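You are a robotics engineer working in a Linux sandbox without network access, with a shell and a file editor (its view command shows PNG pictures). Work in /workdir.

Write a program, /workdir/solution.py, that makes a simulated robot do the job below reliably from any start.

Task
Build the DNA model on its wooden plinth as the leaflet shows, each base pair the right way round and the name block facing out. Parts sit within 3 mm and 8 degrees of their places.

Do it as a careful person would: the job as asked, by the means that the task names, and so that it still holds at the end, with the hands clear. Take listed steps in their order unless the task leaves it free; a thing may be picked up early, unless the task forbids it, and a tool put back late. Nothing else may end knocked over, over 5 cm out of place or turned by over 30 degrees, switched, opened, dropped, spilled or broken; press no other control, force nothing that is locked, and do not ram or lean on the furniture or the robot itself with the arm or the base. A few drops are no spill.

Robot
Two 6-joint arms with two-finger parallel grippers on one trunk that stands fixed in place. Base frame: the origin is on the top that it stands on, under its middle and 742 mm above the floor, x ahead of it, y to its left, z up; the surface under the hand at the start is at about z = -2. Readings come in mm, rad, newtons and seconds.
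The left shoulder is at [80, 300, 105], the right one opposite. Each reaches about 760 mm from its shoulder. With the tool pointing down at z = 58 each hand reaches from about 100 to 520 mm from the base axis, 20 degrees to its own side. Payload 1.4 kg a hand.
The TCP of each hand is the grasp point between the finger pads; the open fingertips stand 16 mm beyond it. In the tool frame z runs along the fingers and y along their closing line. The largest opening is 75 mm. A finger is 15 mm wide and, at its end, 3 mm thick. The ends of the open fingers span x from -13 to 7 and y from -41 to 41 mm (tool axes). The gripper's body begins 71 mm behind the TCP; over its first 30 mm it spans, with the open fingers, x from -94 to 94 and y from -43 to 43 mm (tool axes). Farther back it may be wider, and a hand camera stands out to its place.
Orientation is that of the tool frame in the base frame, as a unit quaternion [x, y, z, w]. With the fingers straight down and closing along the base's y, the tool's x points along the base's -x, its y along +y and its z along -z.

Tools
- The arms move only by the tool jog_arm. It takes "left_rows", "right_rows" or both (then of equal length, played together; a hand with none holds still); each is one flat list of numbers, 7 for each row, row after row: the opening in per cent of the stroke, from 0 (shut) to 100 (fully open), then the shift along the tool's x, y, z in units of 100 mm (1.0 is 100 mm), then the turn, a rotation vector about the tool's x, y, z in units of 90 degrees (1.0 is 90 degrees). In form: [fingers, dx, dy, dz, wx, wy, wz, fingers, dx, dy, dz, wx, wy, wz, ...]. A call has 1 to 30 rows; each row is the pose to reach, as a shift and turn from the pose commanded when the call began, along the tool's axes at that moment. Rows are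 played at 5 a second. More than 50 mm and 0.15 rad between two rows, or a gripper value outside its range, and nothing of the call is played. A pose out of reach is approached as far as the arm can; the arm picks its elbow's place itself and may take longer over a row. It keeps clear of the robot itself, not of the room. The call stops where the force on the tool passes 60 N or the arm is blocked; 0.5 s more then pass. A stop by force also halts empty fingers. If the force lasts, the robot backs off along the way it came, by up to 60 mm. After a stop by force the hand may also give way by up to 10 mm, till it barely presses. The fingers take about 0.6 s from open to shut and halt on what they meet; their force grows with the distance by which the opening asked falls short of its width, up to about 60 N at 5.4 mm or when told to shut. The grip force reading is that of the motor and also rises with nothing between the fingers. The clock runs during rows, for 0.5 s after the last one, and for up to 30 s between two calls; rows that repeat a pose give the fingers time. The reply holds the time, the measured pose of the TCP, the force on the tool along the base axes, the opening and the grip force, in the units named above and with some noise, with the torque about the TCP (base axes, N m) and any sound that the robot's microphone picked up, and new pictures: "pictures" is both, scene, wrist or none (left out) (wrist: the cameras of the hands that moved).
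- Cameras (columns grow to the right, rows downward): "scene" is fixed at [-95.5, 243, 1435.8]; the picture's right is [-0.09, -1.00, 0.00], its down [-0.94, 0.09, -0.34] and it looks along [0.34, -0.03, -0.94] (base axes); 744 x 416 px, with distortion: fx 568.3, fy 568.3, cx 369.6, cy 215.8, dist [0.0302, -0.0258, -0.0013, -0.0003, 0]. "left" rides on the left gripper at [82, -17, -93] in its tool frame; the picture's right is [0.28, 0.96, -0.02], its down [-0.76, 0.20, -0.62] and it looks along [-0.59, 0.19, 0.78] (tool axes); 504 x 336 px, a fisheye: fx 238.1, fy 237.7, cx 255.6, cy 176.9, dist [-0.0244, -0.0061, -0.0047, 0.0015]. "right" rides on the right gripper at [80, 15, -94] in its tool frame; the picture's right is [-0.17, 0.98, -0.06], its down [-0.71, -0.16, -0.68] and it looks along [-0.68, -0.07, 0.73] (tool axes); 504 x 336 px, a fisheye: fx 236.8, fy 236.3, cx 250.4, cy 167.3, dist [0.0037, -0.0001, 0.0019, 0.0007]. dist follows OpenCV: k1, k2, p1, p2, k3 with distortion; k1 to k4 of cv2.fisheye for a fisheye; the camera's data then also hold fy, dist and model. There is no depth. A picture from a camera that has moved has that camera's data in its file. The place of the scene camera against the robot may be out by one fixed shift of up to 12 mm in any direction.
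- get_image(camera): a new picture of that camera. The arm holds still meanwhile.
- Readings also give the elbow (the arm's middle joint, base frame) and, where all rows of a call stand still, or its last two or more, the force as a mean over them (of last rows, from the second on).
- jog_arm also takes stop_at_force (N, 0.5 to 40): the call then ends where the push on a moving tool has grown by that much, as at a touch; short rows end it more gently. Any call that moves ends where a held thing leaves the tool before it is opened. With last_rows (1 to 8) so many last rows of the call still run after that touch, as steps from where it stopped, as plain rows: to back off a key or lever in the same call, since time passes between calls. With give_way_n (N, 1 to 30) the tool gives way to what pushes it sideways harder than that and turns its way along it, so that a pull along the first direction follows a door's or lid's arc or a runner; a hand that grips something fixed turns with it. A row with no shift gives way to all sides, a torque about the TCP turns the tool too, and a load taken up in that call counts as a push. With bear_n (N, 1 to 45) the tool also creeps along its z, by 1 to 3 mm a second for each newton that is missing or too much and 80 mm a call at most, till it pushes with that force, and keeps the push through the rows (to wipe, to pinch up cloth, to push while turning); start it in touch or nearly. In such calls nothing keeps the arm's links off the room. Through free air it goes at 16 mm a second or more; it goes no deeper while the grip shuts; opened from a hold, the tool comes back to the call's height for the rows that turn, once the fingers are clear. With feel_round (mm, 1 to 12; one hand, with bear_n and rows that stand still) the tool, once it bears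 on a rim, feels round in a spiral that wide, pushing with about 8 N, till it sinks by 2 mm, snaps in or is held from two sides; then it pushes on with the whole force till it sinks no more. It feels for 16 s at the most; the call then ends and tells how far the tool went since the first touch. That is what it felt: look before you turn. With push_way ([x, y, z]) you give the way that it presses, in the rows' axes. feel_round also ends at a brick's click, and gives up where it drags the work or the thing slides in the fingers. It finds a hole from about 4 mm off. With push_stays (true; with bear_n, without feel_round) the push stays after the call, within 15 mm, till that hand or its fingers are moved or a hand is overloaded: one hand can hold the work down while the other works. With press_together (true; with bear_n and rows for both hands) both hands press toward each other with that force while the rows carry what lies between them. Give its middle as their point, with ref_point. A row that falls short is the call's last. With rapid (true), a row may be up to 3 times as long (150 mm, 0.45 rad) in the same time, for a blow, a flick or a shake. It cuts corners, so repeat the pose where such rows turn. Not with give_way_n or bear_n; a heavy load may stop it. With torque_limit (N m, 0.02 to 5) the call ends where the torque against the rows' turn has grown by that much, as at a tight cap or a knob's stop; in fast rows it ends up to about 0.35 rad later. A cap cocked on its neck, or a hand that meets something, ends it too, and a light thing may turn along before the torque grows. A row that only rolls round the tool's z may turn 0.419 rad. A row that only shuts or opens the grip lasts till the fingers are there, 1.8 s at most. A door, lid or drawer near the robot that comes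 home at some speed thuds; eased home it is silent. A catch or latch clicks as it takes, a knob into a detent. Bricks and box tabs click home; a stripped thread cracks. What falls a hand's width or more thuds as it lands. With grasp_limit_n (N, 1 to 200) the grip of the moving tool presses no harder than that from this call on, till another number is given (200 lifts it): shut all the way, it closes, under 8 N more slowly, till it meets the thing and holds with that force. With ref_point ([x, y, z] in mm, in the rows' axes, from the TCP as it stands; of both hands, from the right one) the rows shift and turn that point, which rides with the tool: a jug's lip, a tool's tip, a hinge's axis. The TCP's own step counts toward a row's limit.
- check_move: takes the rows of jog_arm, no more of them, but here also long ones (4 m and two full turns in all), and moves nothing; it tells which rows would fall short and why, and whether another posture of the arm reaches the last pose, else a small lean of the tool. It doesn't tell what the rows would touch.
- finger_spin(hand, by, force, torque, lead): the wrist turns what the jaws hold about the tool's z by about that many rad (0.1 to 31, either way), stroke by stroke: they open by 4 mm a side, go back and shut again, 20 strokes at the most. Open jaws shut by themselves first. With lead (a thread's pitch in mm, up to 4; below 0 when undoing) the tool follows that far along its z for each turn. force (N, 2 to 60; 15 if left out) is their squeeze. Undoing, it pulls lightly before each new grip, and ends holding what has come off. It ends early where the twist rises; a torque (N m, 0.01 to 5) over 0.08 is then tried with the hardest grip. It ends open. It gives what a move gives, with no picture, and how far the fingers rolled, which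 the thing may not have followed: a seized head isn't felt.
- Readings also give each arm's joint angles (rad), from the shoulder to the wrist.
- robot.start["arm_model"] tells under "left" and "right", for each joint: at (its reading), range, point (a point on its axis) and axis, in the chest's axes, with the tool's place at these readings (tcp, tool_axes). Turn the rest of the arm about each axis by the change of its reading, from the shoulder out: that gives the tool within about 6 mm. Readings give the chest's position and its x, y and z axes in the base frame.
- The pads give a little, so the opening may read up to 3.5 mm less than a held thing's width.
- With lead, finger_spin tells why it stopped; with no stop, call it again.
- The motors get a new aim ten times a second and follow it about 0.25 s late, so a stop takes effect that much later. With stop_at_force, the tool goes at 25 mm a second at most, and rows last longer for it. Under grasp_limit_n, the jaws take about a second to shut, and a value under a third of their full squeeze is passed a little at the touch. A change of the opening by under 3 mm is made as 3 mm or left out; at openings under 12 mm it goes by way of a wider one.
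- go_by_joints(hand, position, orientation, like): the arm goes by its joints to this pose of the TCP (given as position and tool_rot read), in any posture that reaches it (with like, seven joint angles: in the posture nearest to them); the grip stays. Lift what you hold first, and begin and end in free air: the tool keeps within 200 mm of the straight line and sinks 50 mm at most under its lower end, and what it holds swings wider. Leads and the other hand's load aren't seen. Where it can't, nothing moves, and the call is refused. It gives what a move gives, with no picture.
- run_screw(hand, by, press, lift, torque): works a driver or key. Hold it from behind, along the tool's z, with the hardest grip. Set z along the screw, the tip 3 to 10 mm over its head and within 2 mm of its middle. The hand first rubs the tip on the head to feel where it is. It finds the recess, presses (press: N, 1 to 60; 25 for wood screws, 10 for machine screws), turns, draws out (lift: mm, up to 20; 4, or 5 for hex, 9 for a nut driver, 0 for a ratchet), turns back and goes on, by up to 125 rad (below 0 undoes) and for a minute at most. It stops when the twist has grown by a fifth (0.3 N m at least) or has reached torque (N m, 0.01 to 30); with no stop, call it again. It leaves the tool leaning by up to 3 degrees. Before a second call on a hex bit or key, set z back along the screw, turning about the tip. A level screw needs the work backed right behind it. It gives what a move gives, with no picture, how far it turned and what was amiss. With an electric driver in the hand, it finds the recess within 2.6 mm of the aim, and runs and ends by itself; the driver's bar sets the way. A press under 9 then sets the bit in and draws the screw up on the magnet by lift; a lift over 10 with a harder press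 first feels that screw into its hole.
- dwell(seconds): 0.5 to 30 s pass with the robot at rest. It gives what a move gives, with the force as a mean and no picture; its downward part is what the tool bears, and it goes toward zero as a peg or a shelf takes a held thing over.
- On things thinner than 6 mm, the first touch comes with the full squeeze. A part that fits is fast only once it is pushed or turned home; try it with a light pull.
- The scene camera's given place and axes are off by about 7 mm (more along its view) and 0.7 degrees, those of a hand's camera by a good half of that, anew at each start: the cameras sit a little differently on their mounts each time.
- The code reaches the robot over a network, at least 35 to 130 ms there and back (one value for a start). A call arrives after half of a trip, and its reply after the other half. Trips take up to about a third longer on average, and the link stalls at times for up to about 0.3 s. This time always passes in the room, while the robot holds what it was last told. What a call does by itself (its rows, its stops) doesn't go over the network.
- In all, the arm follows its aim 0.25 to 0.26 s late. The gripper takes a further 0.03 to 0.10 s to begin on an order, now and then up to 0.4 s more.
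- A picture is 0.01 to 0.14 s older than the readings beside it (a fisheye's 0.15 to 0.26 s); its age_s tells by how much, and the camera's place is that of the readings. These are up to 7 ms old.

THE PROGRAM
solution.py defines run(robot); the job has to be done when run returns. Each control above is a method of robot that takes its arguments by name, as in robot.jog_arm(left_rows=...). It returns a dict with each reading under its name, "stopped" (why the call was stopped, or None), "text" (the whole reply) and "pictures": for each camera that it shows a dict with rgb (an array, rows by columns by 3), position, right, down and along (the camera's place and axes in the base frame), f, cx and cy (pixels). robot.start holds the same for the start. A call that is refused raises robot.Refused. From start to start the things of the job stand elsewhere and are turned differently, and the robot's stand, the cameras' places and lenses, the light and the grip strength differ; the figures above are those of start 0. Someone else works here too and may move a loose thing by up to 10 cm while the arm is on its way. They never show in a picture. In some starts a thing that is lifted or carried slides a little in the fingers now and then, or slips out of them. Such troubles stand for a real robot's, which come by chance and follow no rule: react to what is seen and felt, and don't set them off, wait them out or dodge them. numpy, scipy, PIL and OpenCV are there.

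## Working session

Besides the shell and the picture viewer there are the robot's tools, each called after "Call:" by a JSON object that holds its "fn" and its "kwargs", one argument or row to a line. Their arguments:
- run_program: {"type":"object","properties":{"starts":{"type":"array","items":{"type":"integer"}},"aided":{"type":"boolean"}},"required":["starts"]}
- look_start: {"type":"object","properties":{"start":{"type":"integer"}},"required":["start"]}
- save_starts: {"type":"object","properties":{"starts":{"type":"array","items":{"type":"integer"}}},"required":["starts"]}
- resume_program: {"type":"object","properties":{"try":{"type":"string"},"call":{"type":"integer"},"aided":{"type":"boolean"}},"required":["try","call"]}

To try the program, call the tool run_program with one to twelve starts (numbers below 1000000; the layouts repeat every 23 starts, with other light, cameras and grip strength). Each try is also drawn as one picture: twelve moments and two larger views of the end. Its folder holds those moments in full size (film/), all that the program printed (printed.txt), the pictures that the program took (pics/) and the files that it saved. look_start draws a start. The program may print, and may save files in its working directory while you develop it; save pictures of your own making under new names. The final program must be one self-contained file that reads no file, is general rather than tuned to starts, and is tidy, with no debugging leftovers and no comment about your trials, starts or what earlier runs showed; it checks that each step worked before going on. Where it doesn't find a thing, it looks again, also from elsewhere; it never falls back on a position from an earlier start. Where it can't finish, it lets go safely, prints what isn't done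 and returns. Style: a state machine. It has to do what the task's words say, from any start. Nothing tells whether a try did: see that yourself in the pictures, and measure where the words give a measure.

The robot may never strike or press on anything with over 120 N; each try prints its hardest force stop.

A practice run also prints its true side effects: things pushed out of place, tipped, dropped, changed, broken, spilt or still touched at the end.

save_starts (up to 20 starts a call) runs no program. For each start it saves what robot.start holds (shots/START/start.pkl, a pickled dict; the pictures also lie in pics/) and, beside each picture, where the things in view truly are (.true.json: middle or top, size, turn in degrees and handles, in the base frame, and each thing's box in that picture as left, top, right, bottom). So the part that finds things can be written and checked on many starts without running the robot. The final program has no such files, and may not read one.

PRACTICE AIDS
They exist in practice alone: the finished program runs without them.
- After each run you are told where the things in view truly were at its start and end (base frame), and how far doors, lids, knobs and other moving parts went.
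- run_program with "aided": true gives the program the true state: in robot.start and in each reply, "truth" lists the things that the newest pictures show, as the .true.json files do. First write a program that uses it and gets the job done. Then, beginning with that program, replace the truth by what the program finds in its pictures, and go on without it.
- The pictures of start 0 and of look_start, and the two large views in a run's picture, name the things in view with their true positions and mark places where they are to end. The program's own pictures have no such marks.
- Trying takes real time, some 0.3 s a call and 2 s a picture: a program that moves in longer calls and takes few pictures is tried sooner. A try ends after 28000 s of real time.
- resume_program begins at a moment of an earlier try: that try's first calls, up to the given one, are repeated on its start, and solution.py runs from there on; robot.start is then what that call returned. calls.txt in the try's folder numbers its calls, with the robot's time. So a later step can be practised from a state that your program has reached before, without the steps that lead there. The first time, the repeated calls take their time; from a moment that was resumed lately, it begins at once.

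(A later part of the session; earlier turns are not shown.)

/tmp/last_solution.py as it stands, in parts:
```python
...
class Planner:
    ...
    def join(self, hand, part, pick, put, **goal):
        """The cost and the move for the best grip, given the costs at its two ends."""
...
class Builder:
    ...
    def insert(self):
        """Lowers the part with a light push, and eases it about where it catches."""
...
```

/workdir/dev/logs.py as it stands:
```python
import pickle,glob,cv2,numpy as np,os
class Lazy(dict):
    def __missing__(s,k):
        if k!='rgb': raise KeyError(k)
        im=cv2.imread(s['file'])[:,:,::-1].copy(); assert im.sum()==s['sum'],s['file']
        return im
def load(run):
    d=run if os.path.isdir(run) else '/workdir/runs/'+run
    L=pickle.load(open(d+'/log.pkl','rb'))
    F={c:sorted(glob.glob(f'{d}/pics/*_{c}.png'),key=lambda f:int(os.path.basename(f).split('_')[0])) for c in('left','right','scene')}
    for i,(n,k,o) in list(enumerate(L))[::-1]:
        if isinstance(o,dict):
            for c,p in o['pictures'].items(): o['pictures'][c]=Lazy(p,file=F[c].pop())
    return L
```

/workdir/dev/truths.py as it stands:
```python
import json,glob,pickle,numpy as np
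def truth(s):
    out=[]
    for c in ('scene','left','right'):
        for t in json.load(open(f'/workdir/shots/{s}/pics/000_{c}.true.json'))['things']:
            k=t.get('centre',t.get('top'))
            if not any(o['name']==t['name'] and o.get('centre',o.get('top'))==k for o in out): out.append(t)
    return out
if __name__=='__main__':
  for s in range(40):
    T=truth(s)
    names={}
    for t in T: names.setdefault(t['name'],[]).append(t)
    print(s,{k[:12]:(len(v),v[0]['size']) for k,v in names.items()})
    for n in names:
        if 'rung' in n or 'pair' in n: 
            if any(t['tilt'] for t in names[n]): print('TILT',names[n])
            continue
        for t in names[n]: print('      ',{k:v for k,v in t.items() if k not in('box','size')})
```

```bash
cd /workdir && cat src/l_plan.py; cat dev/cur.py dev/snap.py
```

```text
# ---------------------------------------------------------------------------
# Choosing the part, the hand and the grip
# ---------------------------------------------------------------------------

LEANS = np.arange(-45, 46, 5) * DEG
JAW_PLAY, MOST_ROLL = 13.0, 1.93
PICK_HOVER, SEAT_HOVER = 34.0, 18.0
BLOCKED = 1000.0


def grips_of(kind, size):
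    """The jaws' poses on a part, for each of its turns and each lean about the closing line."""
    turns = about(2, np.array(list(kind.grips))[:, None] * DEG)
    grips = poses(turns @ DOWN[:3, :3] @ about(1, LEANS), np.zeros(3)) @ shift(z=-12)
    lowest = apply(grips, FINGERS[1].corners[:8])[..., 2].min(-1)
    grips[..., 2, 3] += kind.tip_height * size - lowest
    return grips


def sized(T, size):
    return pose(T, T[:3, 3] * size)


def seat_of(world, step):
    """Where a step's part has to go on the model as it truly stands, eased toward its ideal place."""
    place = world.plinth.pose() @ sized(step.place, world.size)
    if step.under is None:
        return place
    seat = step.under.part.pose() @ sized(inverse(step.under.place) @ step.place, world.size)
    play = spread((0.6, 0.6, 0), (0, 0, 1))
    return seat @ from_twist((0.5 * to_twist(inverse(seat) @ place)).clip(-play, play))


class Move:
    """A hand takes a part with a grip, to a step's seat or else to a spot on the table.

    twin_turn: the turn after which the part looks the same and is to be put down.
    squared: the grip once the pads have shut.
    way: the direction that the hand comes from and leaves in.
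    """

    def __init__(self, hand, part, grip, width, twin_turn=0.0, step=None, spot=None):
        self.hand, self.part, self.grip, self.width = hand, part, grip, width
        self.twin_turn, self.step, self.spot = twin_turn, step, spot
        self.squared, self.way, self.attempts = grip, UP, 0


def penalty(*lacks):
    """Nothing where nothing is lacking; else BLOCKED, and more the more is lacking."""
    lack = sum(np.clip(each, 0, None) for each in lacks)
    return (lack > 0) * BLOCKED + 5 * lack


def crowding(room, postures, width):
    """What the lack of room costs for each column of postures, with the jaws open for that width."""
    def least(gaps):
        return gaps.reshape(postures.shape[:2]).min(0)

    beads = arm_beads(room.hand, postures.reshape(-1, 6), hand_beads(room.hand, width + JAW_PLAY, 7))
    # The robot guards its trunk by itself, so a grip close to it is worth asking for.
    to_trunk = least(room.clearance(beads, 18, room.trunk))
    beads[..., 3] += 5 * (beads[..., 3] > 0)
    gap = least(room.clearance(beads, 7, room.things))
    return (7 - gap) / 3 + (18 - to_trunk) / 6 + penalty(1.5 - gap, -12 - to_trunk, 1 - least(room.headroom(beads)))


def least_tipped(hand, part, size, grips, width):
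    """For each grip, the pose over the table in which the hand can let go of the part most nearly upright."""
    leans = np.mgrid[-1.4:1.41:0.08, -1.4:1.41:0.08, 0:1].reshape(3, -1).T
    # Ways that may point up, in the jaws' axes and then in the part's.
    ups = np.vstack([grips[:, 2, :3], Rotation.from_rotvec(leans[np.linalg.norm(leans, axis=1) < 1.4]).apply(-UP)])
    gripper, beads = hand_beads(hand, width + JAW_PLAY, 7), part.shape.beads(10) * size
    lowest = (ups @ gripper[:, :3].T - gripper[:, 3] - 6 * (gripper[:, 3] > 0)).min(1)
    ups = ups @ grips[:, :3, :3].transpose(0, 2, 1)
    foot = (ups @ beads[:, :3].T - beads[:, 3]).min(2)
    fall = (foot - lowest - (ups * grips[:, None, :3, 3]).sum(2)).clip(0)
    tilt = np.arccos(ups[..., 2].clip(-1, 1))
    best = np.arange(len(grips)), (tilt + (fall / 8) ** 2).argmin(1)
    turns = Rotation.from_rotvec(unit(np.cross(ups[best], UP)) * tilt[best][:, None])
    return poses(turns.as_matrix(), np.outer((fall - foot)[best], UP))


class Pinch:
    """Seeks a grip across one axis of a part's handle: from any side and, if need be, askew.

    A sample is a row of numbers from -1 to 1: the place on the handle (3), the skew (3), the turn
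    about the closing line, which way round the jaws are, and how steeply the hand comes.
    """

    PAD = np.mgrid[-5:6:2, 0:1, 1:16:2].reshape(3, -1).T

    def __init__(self, world, hand, part, handle, axis):
        self.hand, self.part, self.size, self.axis = hand, part, world.size, axis
        self.middle, self.half = handle.mean(0) * world.size, np.ptp(handle, axis=0) * world.size / 2
        self.width, self.across = 2 * self.half[axis], np.arange(3) != axis
        self.room, self.room_for_part = (Room(world, hand, ignore, other_at_rest=True) for ignore in (None, part))

    def unfold(self, samples):
        """The samples' grips, the same as the pads will square them, and the ways that the hand comes from."""
        points = self.middle + samples[:, :3] * (self.half + 2) * self.across
        skew = Rotation.from_rotvec(samples[:, 3:6] * np.abs(samples[:, 3:6]) * (0.45, 0, 0.3)).as_matrix()
        R = (np.roll(np.eye(3), self.axis - 1, axis=0) @ about(1, 3.5 * samples[:, 6])
             @ about(2, np.pi * (samples[:, 7] > 0)))
        grips, squared = (poses(turns, points) @ shift(z=-14) for turns in (R @ skew, R))
        return grips, squared, unit(UP * (1 + samples[:, 8:]) - (self.part.pose() @ grips)[:, :3, 2])

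    def weigh(self, samples):
        """Best is a firm, square grip near the part's middle, with which it can be stood upright."""
        hand, shape, T = self.hand, self.part.shape, self.part.pose()
        grips, squared, ways = self.unfold(samples)
        places = poses(T[:3, :3], T[:3, 3] + np.multiply.outer((0, 7, 16, PICK_HOVER), ways))
        postures, slack = hand.posture_for(places @ grips)
        pads = np.array([apply(grips, self.PAD + (0, side * self.width / 2, 0)) for side in FINGERS])
        met = (np.abs(pads - self.middle) < self.half)[..., self.across].all(3).mean(2).min(0)
        costs = penalty(100 * (0.06 - slack.min(0)), 100 * (np.abs(postures[..., 5]).max(0) - MOST_ROLL),
                        50 * (0.12 - met), 50 * ((T @ grips)[:, 2, 2] + 0.2))
        some = np.argsort(costs, kind="stable")[:100]
        costs += (0.8 / (met + 0.01) + 15 * ((grips - squared)[:, :3, :3] ** 2).sum((1, 2))
                  + np.abs(pads[..., 0].mean((0, 2))) / 25 + 2 * (1 + (T @ grips)[:, 2, 2])
                  + 0.2 * postures[0, :, 5] ** 2 + 5 * hand.bad_luck(T @ grips))
        tilt = tilt_of(least_tipped(hand, self.part, self.size, squared[some], self.width))
        toppling = (10 if self.part.kind is BLOCK else 4) * tilt + 20 * (tilt - 1.2).clip(0, 0.5)
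        shut = apply(squared[some], hand_beads(hand, self.width + 2, 4)[:, :3]) / self.size
        fouling = 0.5 - shape.distance(shut.reshape(-1, 3)).reshape(len(some), -1).min(1)
        lying, *lifted = (self.room_for_part.clearance(carried(each, shape.beads(8) * self.size), 0)
                          for each in places[:, some])
        return samples[some], (costs[some] + toppling + penalty(fouling, *lying - lifted)
                              + 2 * crowding(self.room, postures[:, some], self.width))

    def find(self, chance):
        """The cost and the move of the best grip found."""
        samples, costs = self.weigh(chance.uniform(-1, 1, (3000, 9)))
        for stir in (0.3, 0.3, 0.2, 0.1):
            best = samples[np.argsort(costs)[:8]]
            near = np.tile(best, (50, 1)) + chance.normal(0, stir, (400, 9)) * (1, 1, 1, 1, 1, 1, 0.2, 0, 1)
            samples, costs = self.weigh(np.vstack([best, near.clip(-1, 1)]))
        grip, squared, way = (each[costs.argmin()] for each in self.unfold(samples))
        move = Move(self.hand, self.part, grip, self.width)
        move.squared, move.way = squared, way
        DEBUG("pinch", self.hand.arm.side, self.width, costs.min(), np.arccos(-np.r_[grip[2, 2], (self.part.pose() @ grip)[2, 2]]) / DEG, to_twist(inverse(squared) @ grip)[3:] / DEG) if VERBOSE else 0
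        return costs.min(), move


class Planner:
    """Weighs the ways to get on with a step. Costs are arrays over a part's grips."""

    RELAY_COST = 5.0

    def __init__(self, world):
        self.world, self.chance = world, np.random.default_rng(0)

    def costs(self, hand, kind, place, rise, hover, **room):
        """What it costs to have the open jaws on a part at a place, from rise up to hover above it."""
        size, room = self.world.size, Room(self.world, hand, other_at_rest=True, **room)
        places = np.array([shift(z=z) @ place for z in (2.0, rise, hover)])[:, None, None]
        postures, leans = hand.reach(places, grips_of(kind, size))
        costs = (leans[1] / (2 * DEG)) ** 2 + (leans[2] / (15 * DEG)) ** 2
        costs += (LEANS / DEG / (20 if kind is BLOCK else 35)) ** 2
        costs += 0.2 * postures[1, ..., 5] ** 2 + 2 * (1.1 - postures[1, ..., 2]).clip(0)
        costs += 5 * hand.bad_luck(places[1] @ grips_of(kind, size))
        costs[(leans[:2].max(0) > 14.5 * DEG) | (np.abs(postures[..., 5]).max(0) > MOST_ROLL)] = np.inf
        for row, width in enumerate(kind.grips.values()):
            able = np.flatnonzero(costs[row] < np.inf)
            if len(able):
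                costs[row, able] += crowding(room, postures[::2, row, able], width * size)
        return np.where(costs < BLOCKED, costs, np.inf)

    def pick_costs(self, hand, part, place=None, **room):
        place = part.pose() if place is None else place
        return self.costs(hand, part.kind, place, 0.0, PICK_HOVER, ignore=part, **room)

    @staticmethod
    def twins(kind):
        """By how many of its grips' turns a part may be turned without it mattering."""
        turns = np.array(list(kind.grips)) * DEG
        return np.flatnonzero(np.abs(wrap(turns, kind.fit_symmetry)) < 0.01)

    def join(self, hand, part, pick, put, **goal):
        """The cost and the move for the best grip, given the costs at its two ends."""
        kind, twins = part.kind, self.twins(part.kind)
        costs = np.array([pick + np.roll(put, twin, axis=0) for twin in twins])
        twin, row, lean = np.unravel_index(costs.argmin(), costs.shape)
        width = list(kind.grips.values())[row] * self.world.size
        return costs.min(), Move(hand, part, grips_of(kind, self.world.size)[row, lean], width,
                                 list(kind.grips)[twins[twin]] * DEG, **goal)

    def hemmed_in(self):
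        """The loose parts that no hand could take once the helix stands."""
        world = self.world
        return [part for part in world.parts
                if part.parent is world.table and part.kind.grips and not world.is_astray(part)
                and not any(self.pick_costs(hand, part, model_built=True).min() < 6 for hand in world.hands)]

    def spots(self, part, hands):
        """Free poses for a part on the table, the best for these hands first."""
        world = self.world
        places = np.mgrid[120:560:20, -700:701:20].reshape(2, -1).T
        reach = cdist(places, [hand.arm.kin.base[:2] for hand in hands])
        fit = (world.is_table(places) & (np.abs(reach - 350) < 190).all(1)
               & (np.linalg.norm(places - world.plinth.pose()[:2, 3], axis=1) > 140))
        places, yaws = np.c_[places[fit], np.full(fit.sum(), world.floor)], np.arange(0, 360, 30) * DEG
        spots = poses(about(2, yaws), places[:, None]).reshape(-1, 4, 4)
        beads = np.vstack([part.shape.beads(14) * world.size, (0, 0, 8, 22)])
        room = Room(world, hands[0], part, other_at_rest=True)
        gap, space = room.clearance(carried(spots, beads), 25), room.clearance(string(places, places, 0, 1), 120)
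        costs = np.repeat((((reach[fit] - 350) / 100) ** 2).sum(1) - space / 15, len(yaws)) - gap / 5
        costs += np.linalg.norm(spots[:, :3, 3] - part.pose()[:3, 3], axis=1) / 300
        costs += np.random.default_rng(part.relays).exponential(1.5, len(costs))
        return [spots[k] for k in np.argsort(costs) if gap[k] > 8]

    def relay(self, part, picks, seats):
        """The best move to a spot from which the part can be taken on; picks and seats are by hand."""
        options = [(np.inf, None)]
        routes = sorted(((picks[a].min() + seats[b].min(), a, b) for a in picks for b in seats),
                        key=lambda route: route[0])
        for least, first, second in routes:
            if least + 1 >= min(option[0] for option in options):
                break
            for count, spot in enumerate(self.spots(part, (first, second))[:120]):
                onward = self.pick_costs(second, part, spot, model_built=True)
                cost, move = self.join(first, part, picks[first], self.pick_costs(first, part, spot), spot=spot)
                options.append((cost + self.join(second, part, onward, seats[second])[0], move))
                if min(option[0] for option in options) < least + 0.5 + count / 6:
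                    break
        return min(options, key=lambda option: option[0])

    def rescue(self, part):
        """The best move that gets a part out of any plight, to put it down in the open; or None."""
        pinches = [Pinch(self.world, hand, part, handle, axis) for hand in self.world.hands
                   for handle in part.kind.handles for axis in range(3)
                   if np.ptp(handle[:, axis]) * self.world.size < FULL_GAP - 2]
        cost, move = min((pinch.find(self.chance) for pinch in pinches), key=lambda option: option[0])
        DEBUG("rescue cost", cost)
        return move if cost < BLOCKED else None

    def refuge(self, hand, part):
        """A pose in the open where a hand can put down the part that it holds."""
        room, fingers = Room(self.world, hand), hand_beads(hand, hand.arm.gap + JAW_PLAY, 7)
        attitude = least_tipped(hand, part, self.world.size, inverse(part.local)[None], hand.arm.gap)[0]
        for spot in self.spots(part, [hand])[:600]:
            postures, leans = hand.reach(np.array([spot, shift(z=PICK_HOVER) @ spot]) @ attitude, inverse(part.local))
            beads = arm_beads(hand, postures, fingers)
            if (leans.max() < 3 * DEG and np.abs(postures[:, 5]).max() < MOST_ROLL
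                    and room.headroom(beads).min() > -4 and room.clearance(beads, 16).min() > 15):
                DEBUG("refuge", spot[:2, 3], tilt_of(attitude) / DEG, attitude[2, 3])
                return spot @ attitude
        raise Setback("there is no free spot for the %s" % part.kind.name)

    def thumb(self, step, part, force):
        """The move that presses the top of a part with a finger's outer face."""
        options = []
        ends = np.array([self.world.top_of(part, above) for above in (-6, PICK_HOVER)])
        for hand in self.world.hands:
            arm, room, fist = hand.arm, Room(self.world, hand, part, other_at_rest=True), hand_beads(hand, 0.0, 7)
            for side, yaw in itertools.product(FINGERS, np.arange(0, 360, 10) * DEG):
                grip = turn(z=yaw) @ DOWN @ turn(x=side * 80 * DEG) @ shift(3, -5 * side, -3)
                postures, leans = hand.reach(ends, grip)
                strain = arm.bearing_down(postures[0], force)
                if leans.max() > DEG or arm.kin.slack(postures[0] + np.outer((0, 1), strain)).min() < 0.08:
                    continue
                beads = arm_beads(hand, postures, fist)
                gap = min(room.clearance(beads[:, beads[0, :, 3] > 0], 25).min(), room.headroom(beads).min(),
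                          4 * room.clearance(beads, 8).min())
                if gap > 5:
                    reach = np.linalg.norm(ends[0, :2, 3] - arm.kin.base[:2])
                    cost = reach / 30 + 3 * postures[0, 5] ** 2 + 15 * np.linalg.norm(strain) - gap
                    # The robot's guard also bars an aim that lies in its own body.
                    aimed_at = carried(hand.chain(postures[:1] + strain)[0], fist)
                    cost += 30 * max(abs(postures[0, 4]) - 1.2, 0) - room.clearance(aimed_at, 30, room.trunk)[0] / 2
                    options.append((cost + 10 * hand.bad_luck(ends[0] @ grip), Move(hand, part, grip, 0.0, 0.0, step)))
        if not options:
            raise Setback("no hand can press the %s" % part.kind.name)
        DEBUG("thumb", len(options), min(option[0] for option in options))
        return min(options, key=lambda option: option[0])[1]

    def clear_away(self, part):
        picks = {hand: self.pick_costs(hand, part) for hand in self.world.hands}
        return self.relay(part, picks, {hand: np.zeros_like(picks[hand]) for hand in picks})[1]

    def supply(self, step, parts):
        """The best move of one of the parts to the step's seat, or toward it; or None."""
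        world, seat = self.world, seat_of(self.world, step)
        entry = step.entry * world.size
        seats = {hand: self.costs(hand, step.kind, seat, entry - 2, entry + SEAT_HOVER) for hand in world.hands}
        picks = {part: {hand: self.pick_costs(hand, part) for hand in world.hands} for part in parts}
        for part, hand in itertools.product(parts, world.hands):
            picks[part][hand] += np.linalg.norm((part.pose() - seat)[:2, 3]) / 300 + 2 / (1 + part.sightings)
        best = min((self.join(hand, part, picks[part][hand], seats[hand], step=step)
                    for part in parts for hand in world.hands if part.turn_known),
                   key=lambda option: option[0], default=(np.inf, None))
        ideal = min(costs.min() for costs in seats.values())
        for part in sorted(parts, key=lambda part: min(costs.min() for costs in picks[part].values())):
            surcharge = self.RELAY_COST * (1 + 3 * part.relays)
            if ideal + min(costs.min() for costs in picks[part].values()) + surcharge + 2 < best[0]:
                cost, move = self.relay(part, picks[part], seats)
                if cost + surcharge < best[0]:
                    DEBUG("relay cost", cost, "direct", best[0], "ideal", ideal)
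                    return move
        DEBUG("direct cost", best[0], "ideal", ideal)
        return best[1] if best[0] < np.inf else None


# exec this: current source + helpers to load snapshots and feed logged calls
import os,sys,glob,time,io
os.environ['OMP_NUM_THREADS']=os.environ['OPENBLAS_NUM_THREADS']='1'
sys.path.insert(0,'/workdir/dev')
from logs import load
import snapio
for f in sorted(glob.glob('/workdir/src/*.py'))+['/workdir/dev/rec.py','/workdir/dev/upgrade.py']: exec(compile(open(f).read(),f,'exec'))
_s=open('/workdir/dev/lib.py').read(); exec(_s[_s.index('def draw'):])
def opened(run,call):
    global REC,L
    L=load(run)
    class REC:
        start=last=L[0][2]; log=[0]*call; check_move=lambda **k:{'text':''}
        class Refused(Exception): pass
    return snapio.snap_load(globals(),f'/workdir/view/snap_{run}_{call}.pkl')
def feed(B,i,widen=False):
    n,k,o=L[i]; REC.log=[0]*(i+1); look=None
    if n=='check_move': return
    for h in B.world.hands:
        a=h.arm; old=a.read; a.note(o); a.lag=(a.lag+a.read-old).clip(-a.STICKING,a.STICKING); a.aim=a.read; h.follow()
        if a.side in o['pictures'] and widen: W=B.world; W.belief.widen(W.handled,W.leeway(W.handled,0.3,0.3))
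        if a.side in o['pictures']: look=Look(B.world,h,o['pictures'][a.side]); B.body.looks.append(look)
    return look
# snap.py RUN call...: pickles the Builder as it is just before each of these calls is made
import sys,io; sys.path.insert(0,'/workdir/dev')
import replay as rp, snapio, os
run=sys.argv[1]; calls=list(map(int,sys.argv[2:])); GG={}
old=rp.Replay.__getattr__
def ga(s,n):
    f=old(s,n)
    def g(**k):
        if s.i+1 in calls: snapio.snap_save(GG['G'],s,f'/workdir/view/snap_{os.path.basename(run)}_{s.i+1}.pkl')
        return f(**k)
    return g
rp.Replay.__getattr__=ga; sys.stdout=io.StringIO()
rp.replay(run,upto=max(calls)-1,hook=lambda G,R,l:GG.update(G=G))
```

```bash
cd /workdir && cat src/d_view.py; sed -n '/^def slot_in/,$p' src/j_leaflet.py
```

```text
# ---------------------------------------------------------------------------
# Pictures, and fitting the models' edges to them
# ---------------------------------------------------------------------------


class Picture:
    """One hand-camera picture with its fisheye lens, balanced on the table's white."""

    def __init__(self, data):
        self.focal = np.array([data["f"], data.get("fy", data["f"])])
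        self.centre = np.array([data["cx"], data["cy"]])
        self.distortion = np.asarray(data["dist"], float)
        self.raw = np.asarray(data["rgb"], np.float32)
        self.size = np.array(self.raw.shape[1::-1])
        u, _, vt = np.linalg.svd(np.c_[data["right"], data["down"], data["along"]])
        self.read_pose = pose(u @ vt, data["position"])
        self.rgb = None

    def _bent(self, angle):
        return angle * np.polyval(np.r_[self.distortion[::-1], 1.0], angle ** 2)

    def pixels(self, points):
        r = np.maximum(np.hypot(points[..., 0], points[..., 1]), 1e-9)
        stretch = self._bent(np.arctan2(r, points[..., 2]).clip(0, 1.5)) / r
        return points[..., :2] * stretch[..., None] * self.focal + self.centre

    def rays(self, pixels):
        flat = (np.asarray(pixels, float) - self.centre) / self.focal
        grid = np.linspace(0, 1.5, 400)
        angle = np.interp(np.linalg.norm(flat, axis=-1), self._bent(grid), grid)[..., None]
        return np.concatenate([unit(flat) * np.sin(angle), np.cos(angle)], axis=-1)

    def inside(self, pixels, margin=4):
        """Whether pixels lie within the frame and within the lens's round field."""
        framed = ((pixels >= margin) & (pixels <= self.size - 1 - margin)).all(-1)
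        return framed & (np.linalg.norm(pixels - self.centre, axis=-1) < 0.49 * self.size[0] - margin)

    def sample(self, pixels):
        grid = pixels.astype(np.float32)
        return cv2.remap(self.rgb, grid[..., 0], grid[..., 1], cv2.INTER_CUBIC,
                         borderMode=cv2.BORDER_REPLICATE)

    def balance(self, camera, white):
        """Takes the bright, colourless stretch of the near table as white, if it shows."""
        pixels = np.mgrid[0:self.size[0]:6, 0:self.size[1]:6].reshape(2, -1).T
        steep = (self.rays(pixels) @ camera[2, :3] < -0.45) & self.inside(pixels)
        colours = self.raw[pixels[steep, 1], pixels[steep, 0]]
        colours = colours[colours.min(1) > 0.62 * colours.max(1)]
        if len(colours) > 20:
            low, high = np.percentile(colours.sum(1), (72, 96))
            bright = colours[(colours.sum(1) >= low) & (colours.sum(1) <= high)]
            white = np.maximum(np.median(bright, axis=0), 20.0)
        self.rgb = self.raw / white.astype(np.float32)
        return white

    def materials(self, scene, step):
        """What a scene would show at every step-th pixel."""
        grid = np.indices(self.size // step).T * step + (step - 1) / 2
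        shown = trace(scene, self.rays(grid.reshape(-1, 2)))[3].reshape(grid.shape[:2])
        return np.where(self.inside(grid), shown, UNKNOWN)


def colour_masks(rgb):
    """For each material, the pixels that could show it."""
    hue, saturation, value = cv2.split(cv2.cvtColor(cv2.GaussianBlur(rgb, (0, 0), 0.7), cv2.COLOR_RGB2HSV))
    coloured = (saturation > 0.3) & (saturation * value > 0.09)
    hues = {RED: (335, 372), ORANGE: (0, 34), YELLOW: (32, 72), GREEN: (85, 170), BLUE: (200, 243),
            PURPLE: (240, 300)}
    masks = {material: coloured & ((hue - low) % 360 < high - low) for material, (low, high) in hues.items()}
    masks[WOOD] = (saturation > 0.18) & (saturation * value > 0.07) & (np.abs(hue - 25) < 21)
    smooth = cv2.GaussianBlur(value, (0, 0), 1.0)
    around = cv2.morphologyEx(smooth, cv2.MORPH_CLOSE, np.ones((61, 61), np.uint8))
    masks[STEEL] = ~coloured
    bluish = (saturation > 0.06) & (np.abs(hue - 215) < 45)
    masks[GREY] = (~coloured & (value > 0.2 * around)) * (0.5 * (value < 0.8 * around) + 0.5 * bluish)
    masks[TABLE] = ~coloured & (smooth > 0.7 * around) & (smooth > 0.5)
    masks[BLACK] = ~coloured & (value < 0.42 * around) & (around > 0.55)
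    return masks


def trace(scene, rays):
    """What rays from the camera meet in a scene of (shape, pose in the camera, size) entries."""
    depth, entry = np.full(len(rays), np.inf), np.full(len(rays), -1)
    solid, material = np.full(len(rays), -1), np.full(len(rays), TABLE)
    normal = np.zeros((len(rays), 3))
    for number, (shape, T, size) in enumerate(scene):
        near = np.flatnonzero(T[:3, 3] @ T[:3, 3] - (rays @ T[:3, 3]) ** 2 < (shape.reach * size) ** 2)
        if not len(near):
            continue
        ray, far, which, facing = shape.cast(inverse(T)[:3, 3] / size, rays[near] @ T[:3, :3])
        nearer = far * size < depth[near[ray]]
        ray = near[ray[nearer]]
        depth[ray], entry[ray], solid[ray] = far[nearer] * size, number, which[nearer]
        material[ray], normal[ray] = shape.material[which[nearer]], facing[nearer] @ T[:3, :3].T
    return depth, entry, solid, material, normal


class Outline:
    """The edge points of one scene entry that should show, and the colour step across each."""

    def __init__(self, picture, scene, number, up, least_step=0.2):
        shape, T, size = scene[number]
        points, ways, solids = shape.contour(inverse(T)[:3, 3] / size)
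        seen = apply(T, points * size)
        pixels = picture.pixels(seen)
        framed = np.flatnonzero(picture.inside(pixels))
        cells = np.floor(pixels[framed] / 2.0) @ (1, 1000) + solids[framed] * 1e6
        keep = framed[np.unique(cells, return_index=True)[1]]
        points, seen, pixels, solids = points[keep], seen[keep], pixels[keep], solids[keep]
        across = unit(picture.pixels(seen + 0.1 * ways[keep] @ T[:3, :3].T) - pixels)[:, ::-1] * (1, -1)
        probes = pixels + np.array([0.0, -0.4, 0.4, -2.0, 2.0])[:, None, None] * across
        depth, entry, solid, material, normal = (
            a.reshape(5, len(points), *a.shape[1:])
            for a in trace(scene, picture.rays(probes.reshape(-1, 2))))
        far, upward = np.linalg.norm(seen, axis=1), normal @ up
        # The upright faces of the plinth's steel fittings mirror its wood.
        material[(material == STEEL) & (upward < 0.3)] = WOOD
        shade = np.where(entry < 0, 1.0, 0.62 + 0.38 * upward.clip(-0.3))
        colour = PAINT[material] * shade[..., None]
        step, wide_step = colour[2] - colour[1], colour[4] - colour[3]
        # Of two pale faces either may look lighter; only grey plastic is never lighter than the table.
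        pale = (np.isin(material, (WHITE, TABLE, STEEL, GREY)).all(0)
                & ((entry[1] != entry[2]) | ((normal[1] * normal[2]).sum(1) < 0.8)))
        either_way = pale & (material == WHITE).any(0)
        step[either_way] = wide_step[either_way] = 0.35
        good = ((depth[0] > far - 1.5) & (depth[1:3].min(0) > far - 8.0)
                & ((entry[1:3] == number) & (solid[1:3] == solids)).any(0)
                & (material != UNKNOWN).all(0) & (material[1:3] == material[3:5]).all(0)
                & (np.linalg.norm([step, wide_step], axis=2) > least_step).all(0))
        self.points, self.across, self.step = points[good] * size, across[good], wide_step[good]
        self.pale, self.either_way = pale[good], either_way[good]
        self.pixels_per_mm = picture.focal[0] / far[good]
        # To a level view, tops show the room's sheen rather than their own colour.
        glancing = ((entry >= 0) & (upward > 0.98))[1:3].any(0) & (seen @ up > -0.3 * far)
        self.trust = (np.select([pale, material[1] == material[2]], [0.4, 0.25], 1.0) * (1 - 0.7 * glancing))[good]
        self.solids = solids[good]  # DEBUG

    def _probe(self):
        """Weights that turn a colour difference into a share of the expected step."""
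        probe = self.step - 0.6 * self.step.mean(1, keepdims=True)
        return probe / (probe * self.step).sum(1, keepdims=True)

    def hunt(self, picture, T, covariance):
        """The twist, of many drawn from the covariance, that lays most points on their edges."""
        chance = np.random.default_rng(0)
        some = chance.permutation(len(self.points))[:80]
        points, across, probe = self.points[some], self.across[some], self._probe()[some]
        best = mean = np.zeros(6)
        for reach in (3.5, 3.0, 2.5, 2.0, 1.5):
            twists = np.vstack([best, chance.multivariate_normal(mean, covariance, 300)])
            turns = Rotation.from_rotvec(twists[:, 3:]).as_matrix()
            pixels = picture.pixels(apply(T, points @ turns.transpose(0, 2, 1) + twists[:, None, :3]))
            step = picture.sample(pixels + reach * across) - picture.sample(pixels - reach * across)
            step = (step * probe).sum(2)
            score = np.where(self.either_way[some], np.abs(step), step).clip(0, 0.6) @ self.trust[some]
            elite = twists[np.argsort(-score)[:20]]
            best, mean, covariance = elite[0], elite[:8].mean(0), np.cov(elite.T) + 0.05 * covariance
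        return best

    def search(self, picture, T, span):
        """Where each edge point shows within span pixels, and how clearly, from 0 to 1."""
        pixels = picture.pixels(apply(T, self.points))
        offsets = np.arange(-span - 3.5, span + 3.51, 0.5)
        line = pixels[:, None] + offsets[:, None] * self.across[:, None]
        stretch = np.where(self.pale, 2.0, 0.6) * self.pixels_per_mm
        along = self.across[:, None, ::-1] * (1, -1) * stretch.clip(0.8)[:, None, None]
        colours = np.mean([picture.sample(line + share * along) for share in np.linspace(-1, 1, 5)], axis=0)
        profile = np.einsum("nkc,nc->nk", colours, self._probe())
        slope = (profile[:, 4:] - profile[:, :-4] + profile[:, 3:-1] - profile[:, 1:-3]) / 3
        slope[self.either_way] = np.abs(slope[self.either_way])
        # A faint edge stands out from the soft shadows around it by being sharp.
        slope[self.pale] = 2.5 * white_tophat(slope[self.pale], size=(1, 13))
        peak, before, after = slope[:, 5:-5], slope[:, 4:-6], slope[:, 6:-4]
        offsets = offsets[7:-7]
        score = np.minimum(peak, 0.4) * (1 - 0.5 * (offsets / (span + 0.5)) ** 2)
        score = np.where((peak >= before) & (peak > after), score, 0.0)
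        rows, best = np.arange(len(pixels)), score.argmax(1)
        peak, before, after = peak[rows, best], before[rows, best], after[rows, best]
        fine = 0.25 * (after - before) / np.maximum(2 * peak - before - after, 1e-6)
        clarity = (score[rows, best] > 0) * (peak > 0.09) * np.minimum(peak / 0.2, 1.0)
        return pixels + (offsets[best] + fine.clip(-0.5, 0.5))[:, None] * self.across, clarity

    def misfit(self, picture, T, targets):
        """Each point's distance from its edge in pixels, and its slope by a twist of the body."""
        seen = apply(T, self.points)
        nudged = picture.pixels(seen + 0.01 * np.vstack([np.zeros(3), T[:3, :3].T])[:, None])
        off = ((nudged - targets) * self.across).sum(2)
        slope = (off[1:] - off[0]).T / 0.01
        return off[0], np.hstack([slope, np.cross(self.points, slope)])


class Fit:
    """A body's pose in the camera, fitted to the picture from a guess with a known covariance."""

    EDGE_NOISE = 0.35
    FEWEST_POINTS = 14

    def __init__(self, picture, scene, number, up, covariance, hunt=False):
        scene = list(scene)
        shape, guess, self.size = scene[number]
        self.pose, self.quality, self.count = guess, 0.0, 0
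        stiffness = np.linalg.inv(covariance)
        for spans in ((), (3, 2), (2,)) if hunt else ((4, 3, 2), (2,)):
            scene[number] = (shape, self.pose, self.size)
            self.outline = outline = Outline(picture, scene, number, up)
            if len(outline.points) < self.FEWEST_POINTS:
                return
            if not spans:
                self.pose = guess @ from_twist(outline.hunt(picture, guess, covariance))
            for span in spans:
                targets, clarity = outline.search(picture, self.pose, span)
                for width in (0.6 * span, 0.3 * span):
                    off, slope = outline.misfit(picture, self.pose, targets)
                    weight = clarity * outline.trust / (1 + (off / width) ** 2) ** 2 / width ** 2
                    drift = to_twist(inverse(guess) @ self.pose)
                    twist = np.linalg.solve((slope.T * weight) @ slope + stiffness,
                                            -(slope.T * weight) @ off - stiffness @ drift)
                    self.pose = self.pose @ from_twist(twist)
        off, slope = outline.misfit(picture, self.pose, targets)
        weight = clarity * outline.trust / (1 + (off / 0.6) ** 2) ** 2
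        # Neighbouring points share their errors, so many of them count for only a few.
        weight /= self.EDGE_NOISE ** 2 * max(1.0, weight.sum() / 25)
        self.information, self.pull = (slope.T * weight) @ slope, -(slope.T * weight) @ off
        self.covariance = np.linalg.inv(self.information + stiffness)
        self.matched = (clarity > 0) & (np.abs(off) < 0.7 + 0.3 * outline.pixels_per_mm)
        self.count = len(off)
        self.quality = self.matched @ outline.trust / outline.trust.sum()

    def merit(self):
        return (self.quality - 0.6) * self.count

    def turned(self, yaw):
        """The same fit for a body that looks alike after this turn about its z."""
        twin, change = copy.copy(self), adjoint(turn(z=yaw))
        twin.pose, twin.pull = self.pose @ turn(z=yaw), change.T @ self.pull
        twin.information = change.T @ self.information @ change
        twin.covariance = change.T @ self.covariance @ change
        return twin


def slot_in(look, cap):
    """The turn of the slot in the cap's underside, and how well a dark slot matches the picture."""
    T, size = inverse(look.hand.camera.pose()) @ cap.pose(), look.world.size
    grid = np.mgrid[-26:26.1:0.5, -26:26.1:0.5, 0:1][..., 0].transpose(1, 2, 0)
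    shade = look.picture.sample(look.picture.pixels(apply(T, grid * size))).mean(2)
    shade = cv2.GaussianBlur(shade.astype(float), (0, 0), 1.2)
    face = grid[26:-26, 26:-26]
    disc = (np.linalg.norm(face, axis=2) < 12.5) / (np.linalg.norm(face, axis=2) < 12.5).sum()
    variance = cv2.filter2D(shade ** 2, -1, disc) - cv2.filter2D(shade, -1, disc) ** 2
    matches = {}
    for yaw in np.arange(-90, 90, 2) * DEG:
        outside = ((np.abs(face @ about(2, yaw))[..., :2] - (8.3, 5.4)).max(2) / 0.8).clip(-1, 1)
        pattern = outside - (outside * disc).sum()
        match = cv2.filter2D(shade, -1, pattern * disc) / np.sqrt((pattern ** 2 * disc).sum() * (variance + 1e-5))
        matches[yaw] = match[26:-26, 26:-26].max()
    return max(matches.items(), key=lambda item: item[1])
```

```bash
cd /workdir && cat > /tmp/capt.py <<'E'
import sys; sys.path.insert(0,'dev')
from logs import load
import numpy as np
for s in range(123,129):
    L=load(f'032_start{s}'); print('==',s,len(L)); last=None
    for i,(n,k,o) in enumerate(L):
        if not isinstance(o,dict): continue
        for t in o.get('truth') or []:
            if 'knob' in t['name']:
                key=(tuple(np.round(t['centre'])),round(t['tilt']))
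                if last is None or np.abs(np.subtract(key[0],last[0])).max()>3 or abs(key[1]-last[1])>5:
                    if t['centre'][2]<30: print(i,t['centre'],t['tilt'],t.get('yaw'),list(o['pictures']))
                    last=key
E
python /tmp/capt.py; sed -n 1,205p src/m_skills.py | grep -n "def " 
```

```text
== 123 78
== 124 48
== 125 168
== 126 67
== 127 57
== 128 79
10:def straight(A, B, step):
20:    def __init__(self, robot):
25:    def sees(self, part):
28:    def perform(self, scripts, look=False):
40:    def riders(self, hand, gap):
46:    def set_out(self, hand, posture, opening=None, look=False, onward=()):
72:    def travel(self, hand, posture, opening=None, look=False):
76:    def make_way_for(self, hand):
82:    def glide(self, hand, targets, grip, step, look=False, touching=False):
105:    def rise(self, hand, height, way=UP, look=False):
109:    def push(self, hand, forces):
118:    def set_jaws(self, hand, opening, look=False):
121:    def put_down_here(self, hand):
131:    def view_merits(self, hand, cameras, points, normals, distance):
150:    def free_postures(self, hand, most_lean, most_sideways, count):
162:    def view(self, points, normals, weights, distance):
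176:    def view_anew(self, part):
186:    def present(self, hand, part):
```

```bash
cd /workdir && sed -n '/def view_merits/,$p' src/m_skills.py; sed -n '/def sees/,/^$/p' src/m_skills.py
```

```text
    def view_merits(self, hand, cameras, points, normals, distance):
        """For each camera pose and point: how squarely and closely the point would show."""
        picture = Picture(self.robot.start["pictures"][hand.arm.side])
        sight = points - cameras[:, None, :3, 3]
        seen, far = sight @ cameras[:, :3, :3], np.linalg.norm(sight, axis=2)
        back = inverse(hand.camera.local)
        fingers = [(FINGERS[side], back @ shift(y=side * FULL_GAP / 2), 1.0) for side in FINGERS]
        free = (picture.materials(fingers, 8) == TABLE).astype(np.float32)
        free = cv2.erode(free, np.ones((7, 7), np.uint8), borderValue=0)
        shown = cv2.remap(free, picture.pixels(seen).astype(np.float32) / 8 - 0.5, None, cv2.INTER_LINEAR)
        squareness = (-1.3 * (sight * normals).sum(2) / far).clip(0, 1)
        # The helix hides a point whose line of sight passes nearer to its axis than the point lies.
        to_peak = self.world.peak() - points
        share = (sight * to_peak)[..., :2].sum(2) / (sight[..., :2] ** 2).sum(2)
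        passing = to_peak - share.clip(-1, 0)[..., None] * sight
        shown *= (passing[..., 2] < 0) | (np.linalg.norm(passing[..., :2], axis=2)
                                          > np.minimum(np.linalg.norm(to_peak[:, :2], axis=1) - 20, 75))
        return shown * squareness * np.minimum(1.0, distance / far) ** 3

    def free_postures(self, hand, most_lean, most_sideways, count):
        """Postures, drawn at random, that hold the hand well clear of everything."""
        bearing, radius, z, lean, sideways, roll = self.chance.uniform(
            (-1.5, 130, 60, -0.2, -most_sideways, -1.6), (1.5, 540, 330, most_lean, most_sideways, 1.6),
            (count, 6)).T
        R = about(2, bearing) @ about(1, -lean) @ about(0, sideways) @ about(2, roll) @ DOWN[:3, :3]
        p = np.c_[hand.arm.kin.base[:2] + np.c_[radius * np.cos(bearing), radius * np.sin(bearing)], z]
        postures, slack = hand.posture_for(poses(R, p))
        postures = postures[slack > 0.1]
        room = Room(self.world, hand, other_at_rest=True)
        return postures[(room.gaps(postures, hand_beads(hand, FULL_GAP, 40), 36) > (35, 18, 35)).all(1)]

    def view(self, points, normals, weights, distance):
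        """Looks at points from where most of their weight shows; returns how well each did."""
        options = []
        for hand in self.hands:
            postures = self.free_postures(hand, 1.2, 0.5, 1500)
            merits = self.view_merits(hand, hand.chain(postures)[0] @ hand.camera.local, points, normals, distance)
            worth = merits @ weights / (20 + np.abs(postures - hand.arm.aim).sum(1))
            options += [(worth[k], hand, postures[k], merits[k]) for k in np.argsort(-worth)[:3]]
        for _, hand, posture, merits in sorted(options, key=lambda option: -option[0]):
            self.make_way_for(hand)
            if self.set_out(hand, posture, FULL_GAP, look=True):
                return merits
        raise Setback("there is no clear way to a place to look from")

    def view_anew(self, part):
        """Looks at a part from an open side other than the last."""
        middle = self.world.middle_of(part)
        normals = np.vstack([about(2, np.arange(0, 360, 30) * DEG) @ unit(np.array([1, 0, up])) for up in (0.5, 1.5)])
        others = [(each.shape, shift(*-middle) @ each.pose(), self.world.size)
                  for each in self.world.parts if each is not part]
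        last = unit(self.looks[-1].camera()[:3, 3] - middle)
        weights = (trace(others, normals)[1] < 0) - 2 * (normals @ last).clip(0) ** 4
        self.view(np.tile(middle, (len(normals), 1)), normals, weights + 0.1, 200)

    def present(self, hand, part):
        """Turns the underside of a held part to the other hand's camera, low over the table."""
        viewer = self.world.other(hand)
        holds, views = self.free_postures(hand, 2.0, 1.4, 5000), self.free_postures(viewer, 1.5, 1.0, 2500)
        places = hand.chain(holds)[0] @ part.local
        low = (places[:, 2, 3] < 180) & (np.abs(places[:, 1, 3]) < 300) & self.world.is_table(places[:, :2, 3])
        holds, places = holds[low], places[low]
        cameras = viewer.chain(views)[0] @ viewer.camera.local
        worth = self.view_merits(viewer, cameras, places[:, :3, 3], -0.7 * places[:, :3, 2], 150) ** 2
        worth /= 100 + places[:, 2, 3]
        for view, hold in zip(*np.unravel_index(np.argsort(-worth, axis=None)[:3000], worth.shape)):
            own = arm_beads(hand, holds[hold], self.riders(hand, hand.arm.gap))
            other = arm_beads(viewer, views[view], self.riders(viewer, FULL_GAP))
            if ((cdist(own[:, :3], other[:, :3]) - own[:, 3:] - other[:, 3]).min() > 45
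                    and self.set_out(hand, holds[hold])):
                self.travel(viewer, views[view], FULL_GAP, look=True)
                return
        raise Setback("the hands cannot meet to look under the %s" % part.kind.name)


    def sees(self, part):
        return part in self.looks[-1].fits
```

```bash
cd /workdir && cat > /tmp/capt.py <<'E'
import sys; sys.path.insert(0,'dev')
from logs import load
import numpy as np, collections
for s in range(123,129):
    L=load(f'032_start{s}'); c=collections.Counter()
    for i,(n,k,o) in enumerate(L):
        if not isinstance(o,dict): continue
        for t in o.get('truth') or []: c[t['name']]+=1
    print(s,dict(c))
E
python /tmp/capt.py | cut -c1-600; cat dev/rec.py; ls runs/032_start123 runs/032_start123/pics | head -30
```

```text
123 {'model plinth': 78, 'name block': 78, 'backbone rung': 546, 'green and red base pair': 312, 'yellow and blue base pair': 234}
124 {'model plinth': 48, 'name block': 48, 'backbone rung': 336, 'green and red base pair': 192, 'yellow and blue base pair': 144}
125 {'model plinth': 168, 'name block': 168, 'backbone rung': 1176, 'green and red base pair': 672, 'yellow and blue base pair': 504}
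126 {'model plinth': 67, 'name block': 67, 'backbone rung': 469, 'green and red base pair': 268, 'yellow and blue base pair': 201}
127 {'model plinth': 57, 'name block': 57, 'backbone rung': 399, 'green and red base pair': 228, 'yellow and blue base pair': 171}
128 {'model plinth': 79, 'name block': 79, 'backbone rung': 553, 'green and red base pair': 316, 'yellow and blue base pair': 237}


import pickle, traceback, time
np.set_printoptions(precision=2,suppress=True,linewidth=200)
VERBOSE=False
def DEBUG(*a):
    f=lambda x: f'{x[:3]} {x[3:]/DEG}' if isinstance(x,np.ndarray) and x.shape==(6,) else f'{x:.2f}' if isinstance(x,float) else x
    x=''
    if a[0] in('approach','align','insert','released'):
        m=BUILDER.move; lk=BUILDER.body.looks[-1]; q=lambda p:(lambda f:f'{f.quality:.2f}/{f.count}' if f else '-')(lk.fits.get(p) or lk.misfits.get(p))+'!'*(p not in lk.fits)
        x=f'F {m.hand.arm.force} q {q(m.part)} {q(m.step.under.part if m.step and m.step.under else BUILDER.world.plinth)}'
    print(f'  [{len(REC.log)-1}]',*map(f,a),x)
def _wrap(cls,name,before):
    old=getattr(cls,name)
    def new(self,*a,**k): before(self,*a,**k); return old(self,*a,**k)
    setattr(cls,name,new)
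def _b(s): global BUILDER; BUILDER=s
_wrap(Builder,'run',_b)
def _a(s):
    m=s.move; G=m.grip
    print(f'[{len(REC.log)-1}] t={REC.last["clock"]:.0f} MOVE',m.hand.arm.side,m.part.kind.name,m.part.pose()[:3,3].round(),'->',m.step.name if m.step else 'RESCUE tilt %.0f'%(tilt_of(m.part.pose())/DEG) if m.spot is None else m.spot[:2,3].round(),f'w {m.width:.1f} lean {np.arcsin(G[2,0])/DEG:.0f}')
_wrap(Builder,'approach',_a)
_wrap(World,'lose',lambda s,p:DEBUG('LOSE',p.kind.name,p.pose()[:3,3].round(),p.sightings))
_wrap(World,'add',lambda s,k,T,*a,**kw:len(REC.log)>8 and DEBUG('ADD',k.name,T[:3,3].round(),tilt_of(T)/DEG))
_wrap(Builder,'search',lambda s:DEBUG('SEARCH',[k.name for k in s.missing()]))
class Rec:
    def __init__(s,robot):
        s.r=robot; s.log=[]; s.start=robot.start; s.Refused=robot.Refused; s.add('start',{},robot.start); s.last=robot.start
    def add(s,n,k,o):
        if isinstance(o,dict): o={**o,'pictures':{c:{a:b for a,b in p.items() if a!='rgb'}|{'sum':int(np.asarray(p['rgb']).sum())} for c,p in (o.get('pictures') or {}).items()}}
        s.log.append((n,k,o))
    def __getattr__(s,n):
        def f(**k):
            try: o=getattr(s.r,n)(**k)
            except s.Refused as e:
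                s.add(n,k,str(e)); print('REFUSED',n,e); raise
            s.add(n,k,o)
            if 'clock' in o: s.last=o
            if o.get('stopped'): print('STOPPED',len(s.log)-1,o['stopped'])
            for l in o.get('text','').split('\n'):
                if not l.startswith(('clock','left_','right_','chest','left joints','right joints')) and '.png' not in l and l.strip() and not l.startswith(('stop','every row')): print('  TEXT',len(s.log)-1,l[:200])
            return o
        return f
_run=run
def run(robot):
    global REC
    import sys
    REC=R=Rec(robot); so=sys.stdout; sys.stdout=f=open('trace.txt','w')
    try: _run(R)
    except Exception: print(traceback.format_exc())
    finally: pickle.dump(R.log,open('log.pkl','wb')); sys.stdout=so; f.close()
    L=open('trace.txt').read().split('\n'); print(sum('MOVE' in l for l in L),'moves',sum('Setback' in l for l in L),'setbacks;',L[-2][:70])
runs/032_start123:
calls.txt
film
film.png
log.pkl
pics
printed.txt
solution.py
trace.txt

runs/032_start123/pics:
000_left.json
000_left.png
000_right.json
000_right.png
000_scene.json
000_scene.png
003_left.json
003_left.png
003_right.json
003_right.png
004_left.json
004_left.png
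004_right.json
004_right.png
006_left.json
006_left.png
006_right.json
006_right.png
007_left.json
```

```bash
cd /workdir && cat dev/show.py dev/logs.py; sed -n '/^def draw/,$p' dev/lib.py; for s in 123 124 126 128; do ls runs/032_start$s/pics/*.png | xargs -n1 basename | tr '\n' ' '; echo; done; head -30 runs/032_start123/calls.txt | cut -c1-120
```

```text
import sys,cv2,numpy as np
# usage: show.py out scale cols files...   (hand pictures are turned upright)
out,sc,cols=sys.argv[1],float(sys.argv[2]),int(sys.argv[3])
ims=[]
for f in sys.argv[4:]:
    crop=None
    if '@' in f: f,c=f.split('@'); crop=list(map(int,c.split(',')))
    im=cv2.imread(f)
    if 'left' in f or 'right' in f: im=im[::-1,::-1]
    if crop: im=im[crop[1]:crop[1]+crop[3],crop[0]:crop[0]+crop[2]]
    im=cv2.resize(im,None,fx=sc,fy=sc,interpolation=cv2.INTER_CUBIC if sc>1 else cv2.INTER_AREA)
    cv2.putText(im,f.split('/')[-1][:-4],(3,14),0,.5,(0,255,255),1)
    ims.append(im)
h=max(i.shape[0] for i in ims);w=max(i.shape[1] for i in ims)
ims=[cv2.copyMakeBorder(i,0,h-i.shape[0],0,w-i.shape[1],0) for i in ims]
while len(ims)%cols: ims.append(ims[0]*0)
cv2.imwrite(out,np.vstack([np.hstack(ims[i:i+cols]) for i in range(0,len(ims),cols)]))
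import pickle,glob,cv2,numpy as np,os
class Lazy(dict):
    def __missing__(s,k):
        if k!='rgb': raise KeyError(k)
        im=cv2.imread(s['file'])[:,:,::-1].copy(); assert im.sum()==s['sum'],s['file']
        return im
def load(run):
    d=run if os.path.isdir(run) else '/workdir/runs/'+run
    L=pickle.load(open(d+'/log.pkl','rb'))
    F={c:sorted(glob.glob(f'{d}/pics/*_{c}.png'),key=lambda f:int(os.path.basename(f).split('_')[0])) for c in('left','right','scene')}
    for i,(n,k,o) in list(enumerate(L))[::-1]:
        if isinstance(o,dict):
            for c,p in o['pictures'].items(): o['pictures'][c]=Lazy(p,file=F[c].pop())
    return L
def draw(look,sc=2):
    import os
    pic=look.picture
    im=cv2.resize((np.sqrt(pic.rgb[:,:,::-1].clip(0,9))*220).clip(0,255).astype(np.uint8),None,fx=sc,fy=sc,interpolation=cv2.INTER_CUBIC)
    txt=[]
    for f,c in [(f,(0,0,255)) for k,f in look.misfits.items() if k not in look.fits]+[(f,(0,255,0)) for f in look.fits.values()]:
        if not f.count: continue
        for u,m in zip(pic.pixels(apply(f.pose,f.outline.points)),f.matched):
            x,y=((u+.5)*sc).astype(int); im[max(y-1,0):y+1,max(x-1,0):x+1]=c if m else (255,0,255)
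        txt.append((pic.pixels(f.pose[:3,3]),f'{f.quality:.2f}',c))
    im=im[::-1,::-1].copy()
    for u,t,c in txt: cv2.putText(im,t,tuple(((pic.size-u)*sc).astype(int)+(8,14)),0,.4,(0,0,0),1)
    if os.environ.get('CROP'): h,w=im.shape[:2]; im=im[int(h*.17):int(h*.9),int(w*.3):int(w*.75)]
    return im
def sheet(ims,cols,out='/workdir/view/a.png'):
    ims=list(ims)
    while len(ims)%cols: ims.append(ims[0]*0)
    cv2.imwrite(out,np.vstack([np.hstack(ims[i:i+cols]) for i in range(0,len(ims),cols)]))
000_left.png 000_right.png 000_scene.png 003_left.png 003_right.png 004_left.png 004_right.png 006_left.png 006_right.png 007_left.png 007_right.png 009_left.png 009_right.png 012_right.png 013_right.png 025_right.png 030_left.png 033_left.png 035_left.png 038_left.png 041_left.png 044_left.png 046_left.png 053_right.png 056_right.png 061_left.png 063_left.png 066_left.png 068_left.png 071_left.png 073_left.png 076_left.png 078_left.png 081_left.png 086_right.png 088_right.png 090_right.png 095_left.png 097_left.png 
000_left.png 000_right.png 000_scene.png 003_left.png 003_right.png 004_left.png 004_right.png 006_left.png 006_right.png 007_left.png 007_right.png 009_left.png 009_right.png 012_right.png 013_right.png 025_right.png 031_left.png 034_left.png 037_left.png 040_left.png 043_left.png 046_left.png 051_right.png 056_left.png 059_left.png 062_left.png 
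000_left.png 000_right.png 000_scene.png 003_left.png 003_right.png 005_left.png 005_right.png 006_left.png 006_right.png 008_left.png 008_right.png 009_left.png 009_right.png 013_right.png 015_right.png 027_right.png 029_right.png 031_right.png 041_right.png 044_right.png 046_right.png 049_right.png 051_right.png 054_right.png 056_right.png 059_right.png 062_right.png 064_right.png 069_left.png 074_right.png 077_right.png 079_right.png 084_left.png 
000_left.png 000_right.png 000_scene.png 003_left.png 003_right.png 004_left.png 004_right.png 006_left.png 006_right.png 007_left.png 007_right.png 009_left.png 009_right.png 012_right.png 013_right.png 023_right.png 026_right.png 031_left.png 034_left.png 036_left.png 042_right.png 045_right.png 048_right.png 051_right.png 053_right.png 056_right.png 058_right.png 061_right.png 063_right.png 066_right.png 068_right.png 071_right.png 076_left.png 078_left.png 083_right.png 086_right.png 088_right.png 093_left.png 097_right.png 
1 1.3 s go_by_joints
2 2.1 s go_by_joints
3 4.4 s jog_arm
4 8.6 s jog_arm
5 11.0 s jog_arm
6 14.4 s jog_arm
7 17.5 s jog_arm
8 22.5 s check_move
9 27.1 s jog_arm
10 29.6 s jog_arm
11 31.2 s jog_arm
12 32.7 s jog_arm
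13 33.8 s check_move
14 40.4 s jog_arm
15 43.3 s jog_arm
16 44.7 s jog_arm
17 46.3 s jog_arm
18 47.8 s jog_arm
19 49.6 s jog_arm
20 50.8 s check_move
21 57.1 s jog_arm
22 57.2 s check_move
23 60.4 s jog_arm
24 62.6 s check_move
25 64.8 s jog_arm
26 66.0 s check_move
27 68.0 s jog_arm
28 70.8 s check_move
29 73.8 s jog_arm
30 75.5 s jog_arm
```

```bash
cd /workdir && cat > /tmp/pp.py <<'E'
import sys,os; sys.path.insert(0,'dev')
from logs import load
fs=[]
for a in sys.argv[3:]:
    run,calls=a.split(':'); L=load(run)
    for c in calls.split(','):
        fs+=[p['file'] for p in L[int(c)][2]['pictures'].values()]
os.system(f'python dev/show.py view/a.png {sys.argv[1]} {sys.argv[2]} '+' '.join(fs))
E
python /tmp/pp.py 1 3 032_start123:27,29,31,35,37,39 032_start124:19,21 032_start128:20,24,28,32
```

```text
(no output)
```

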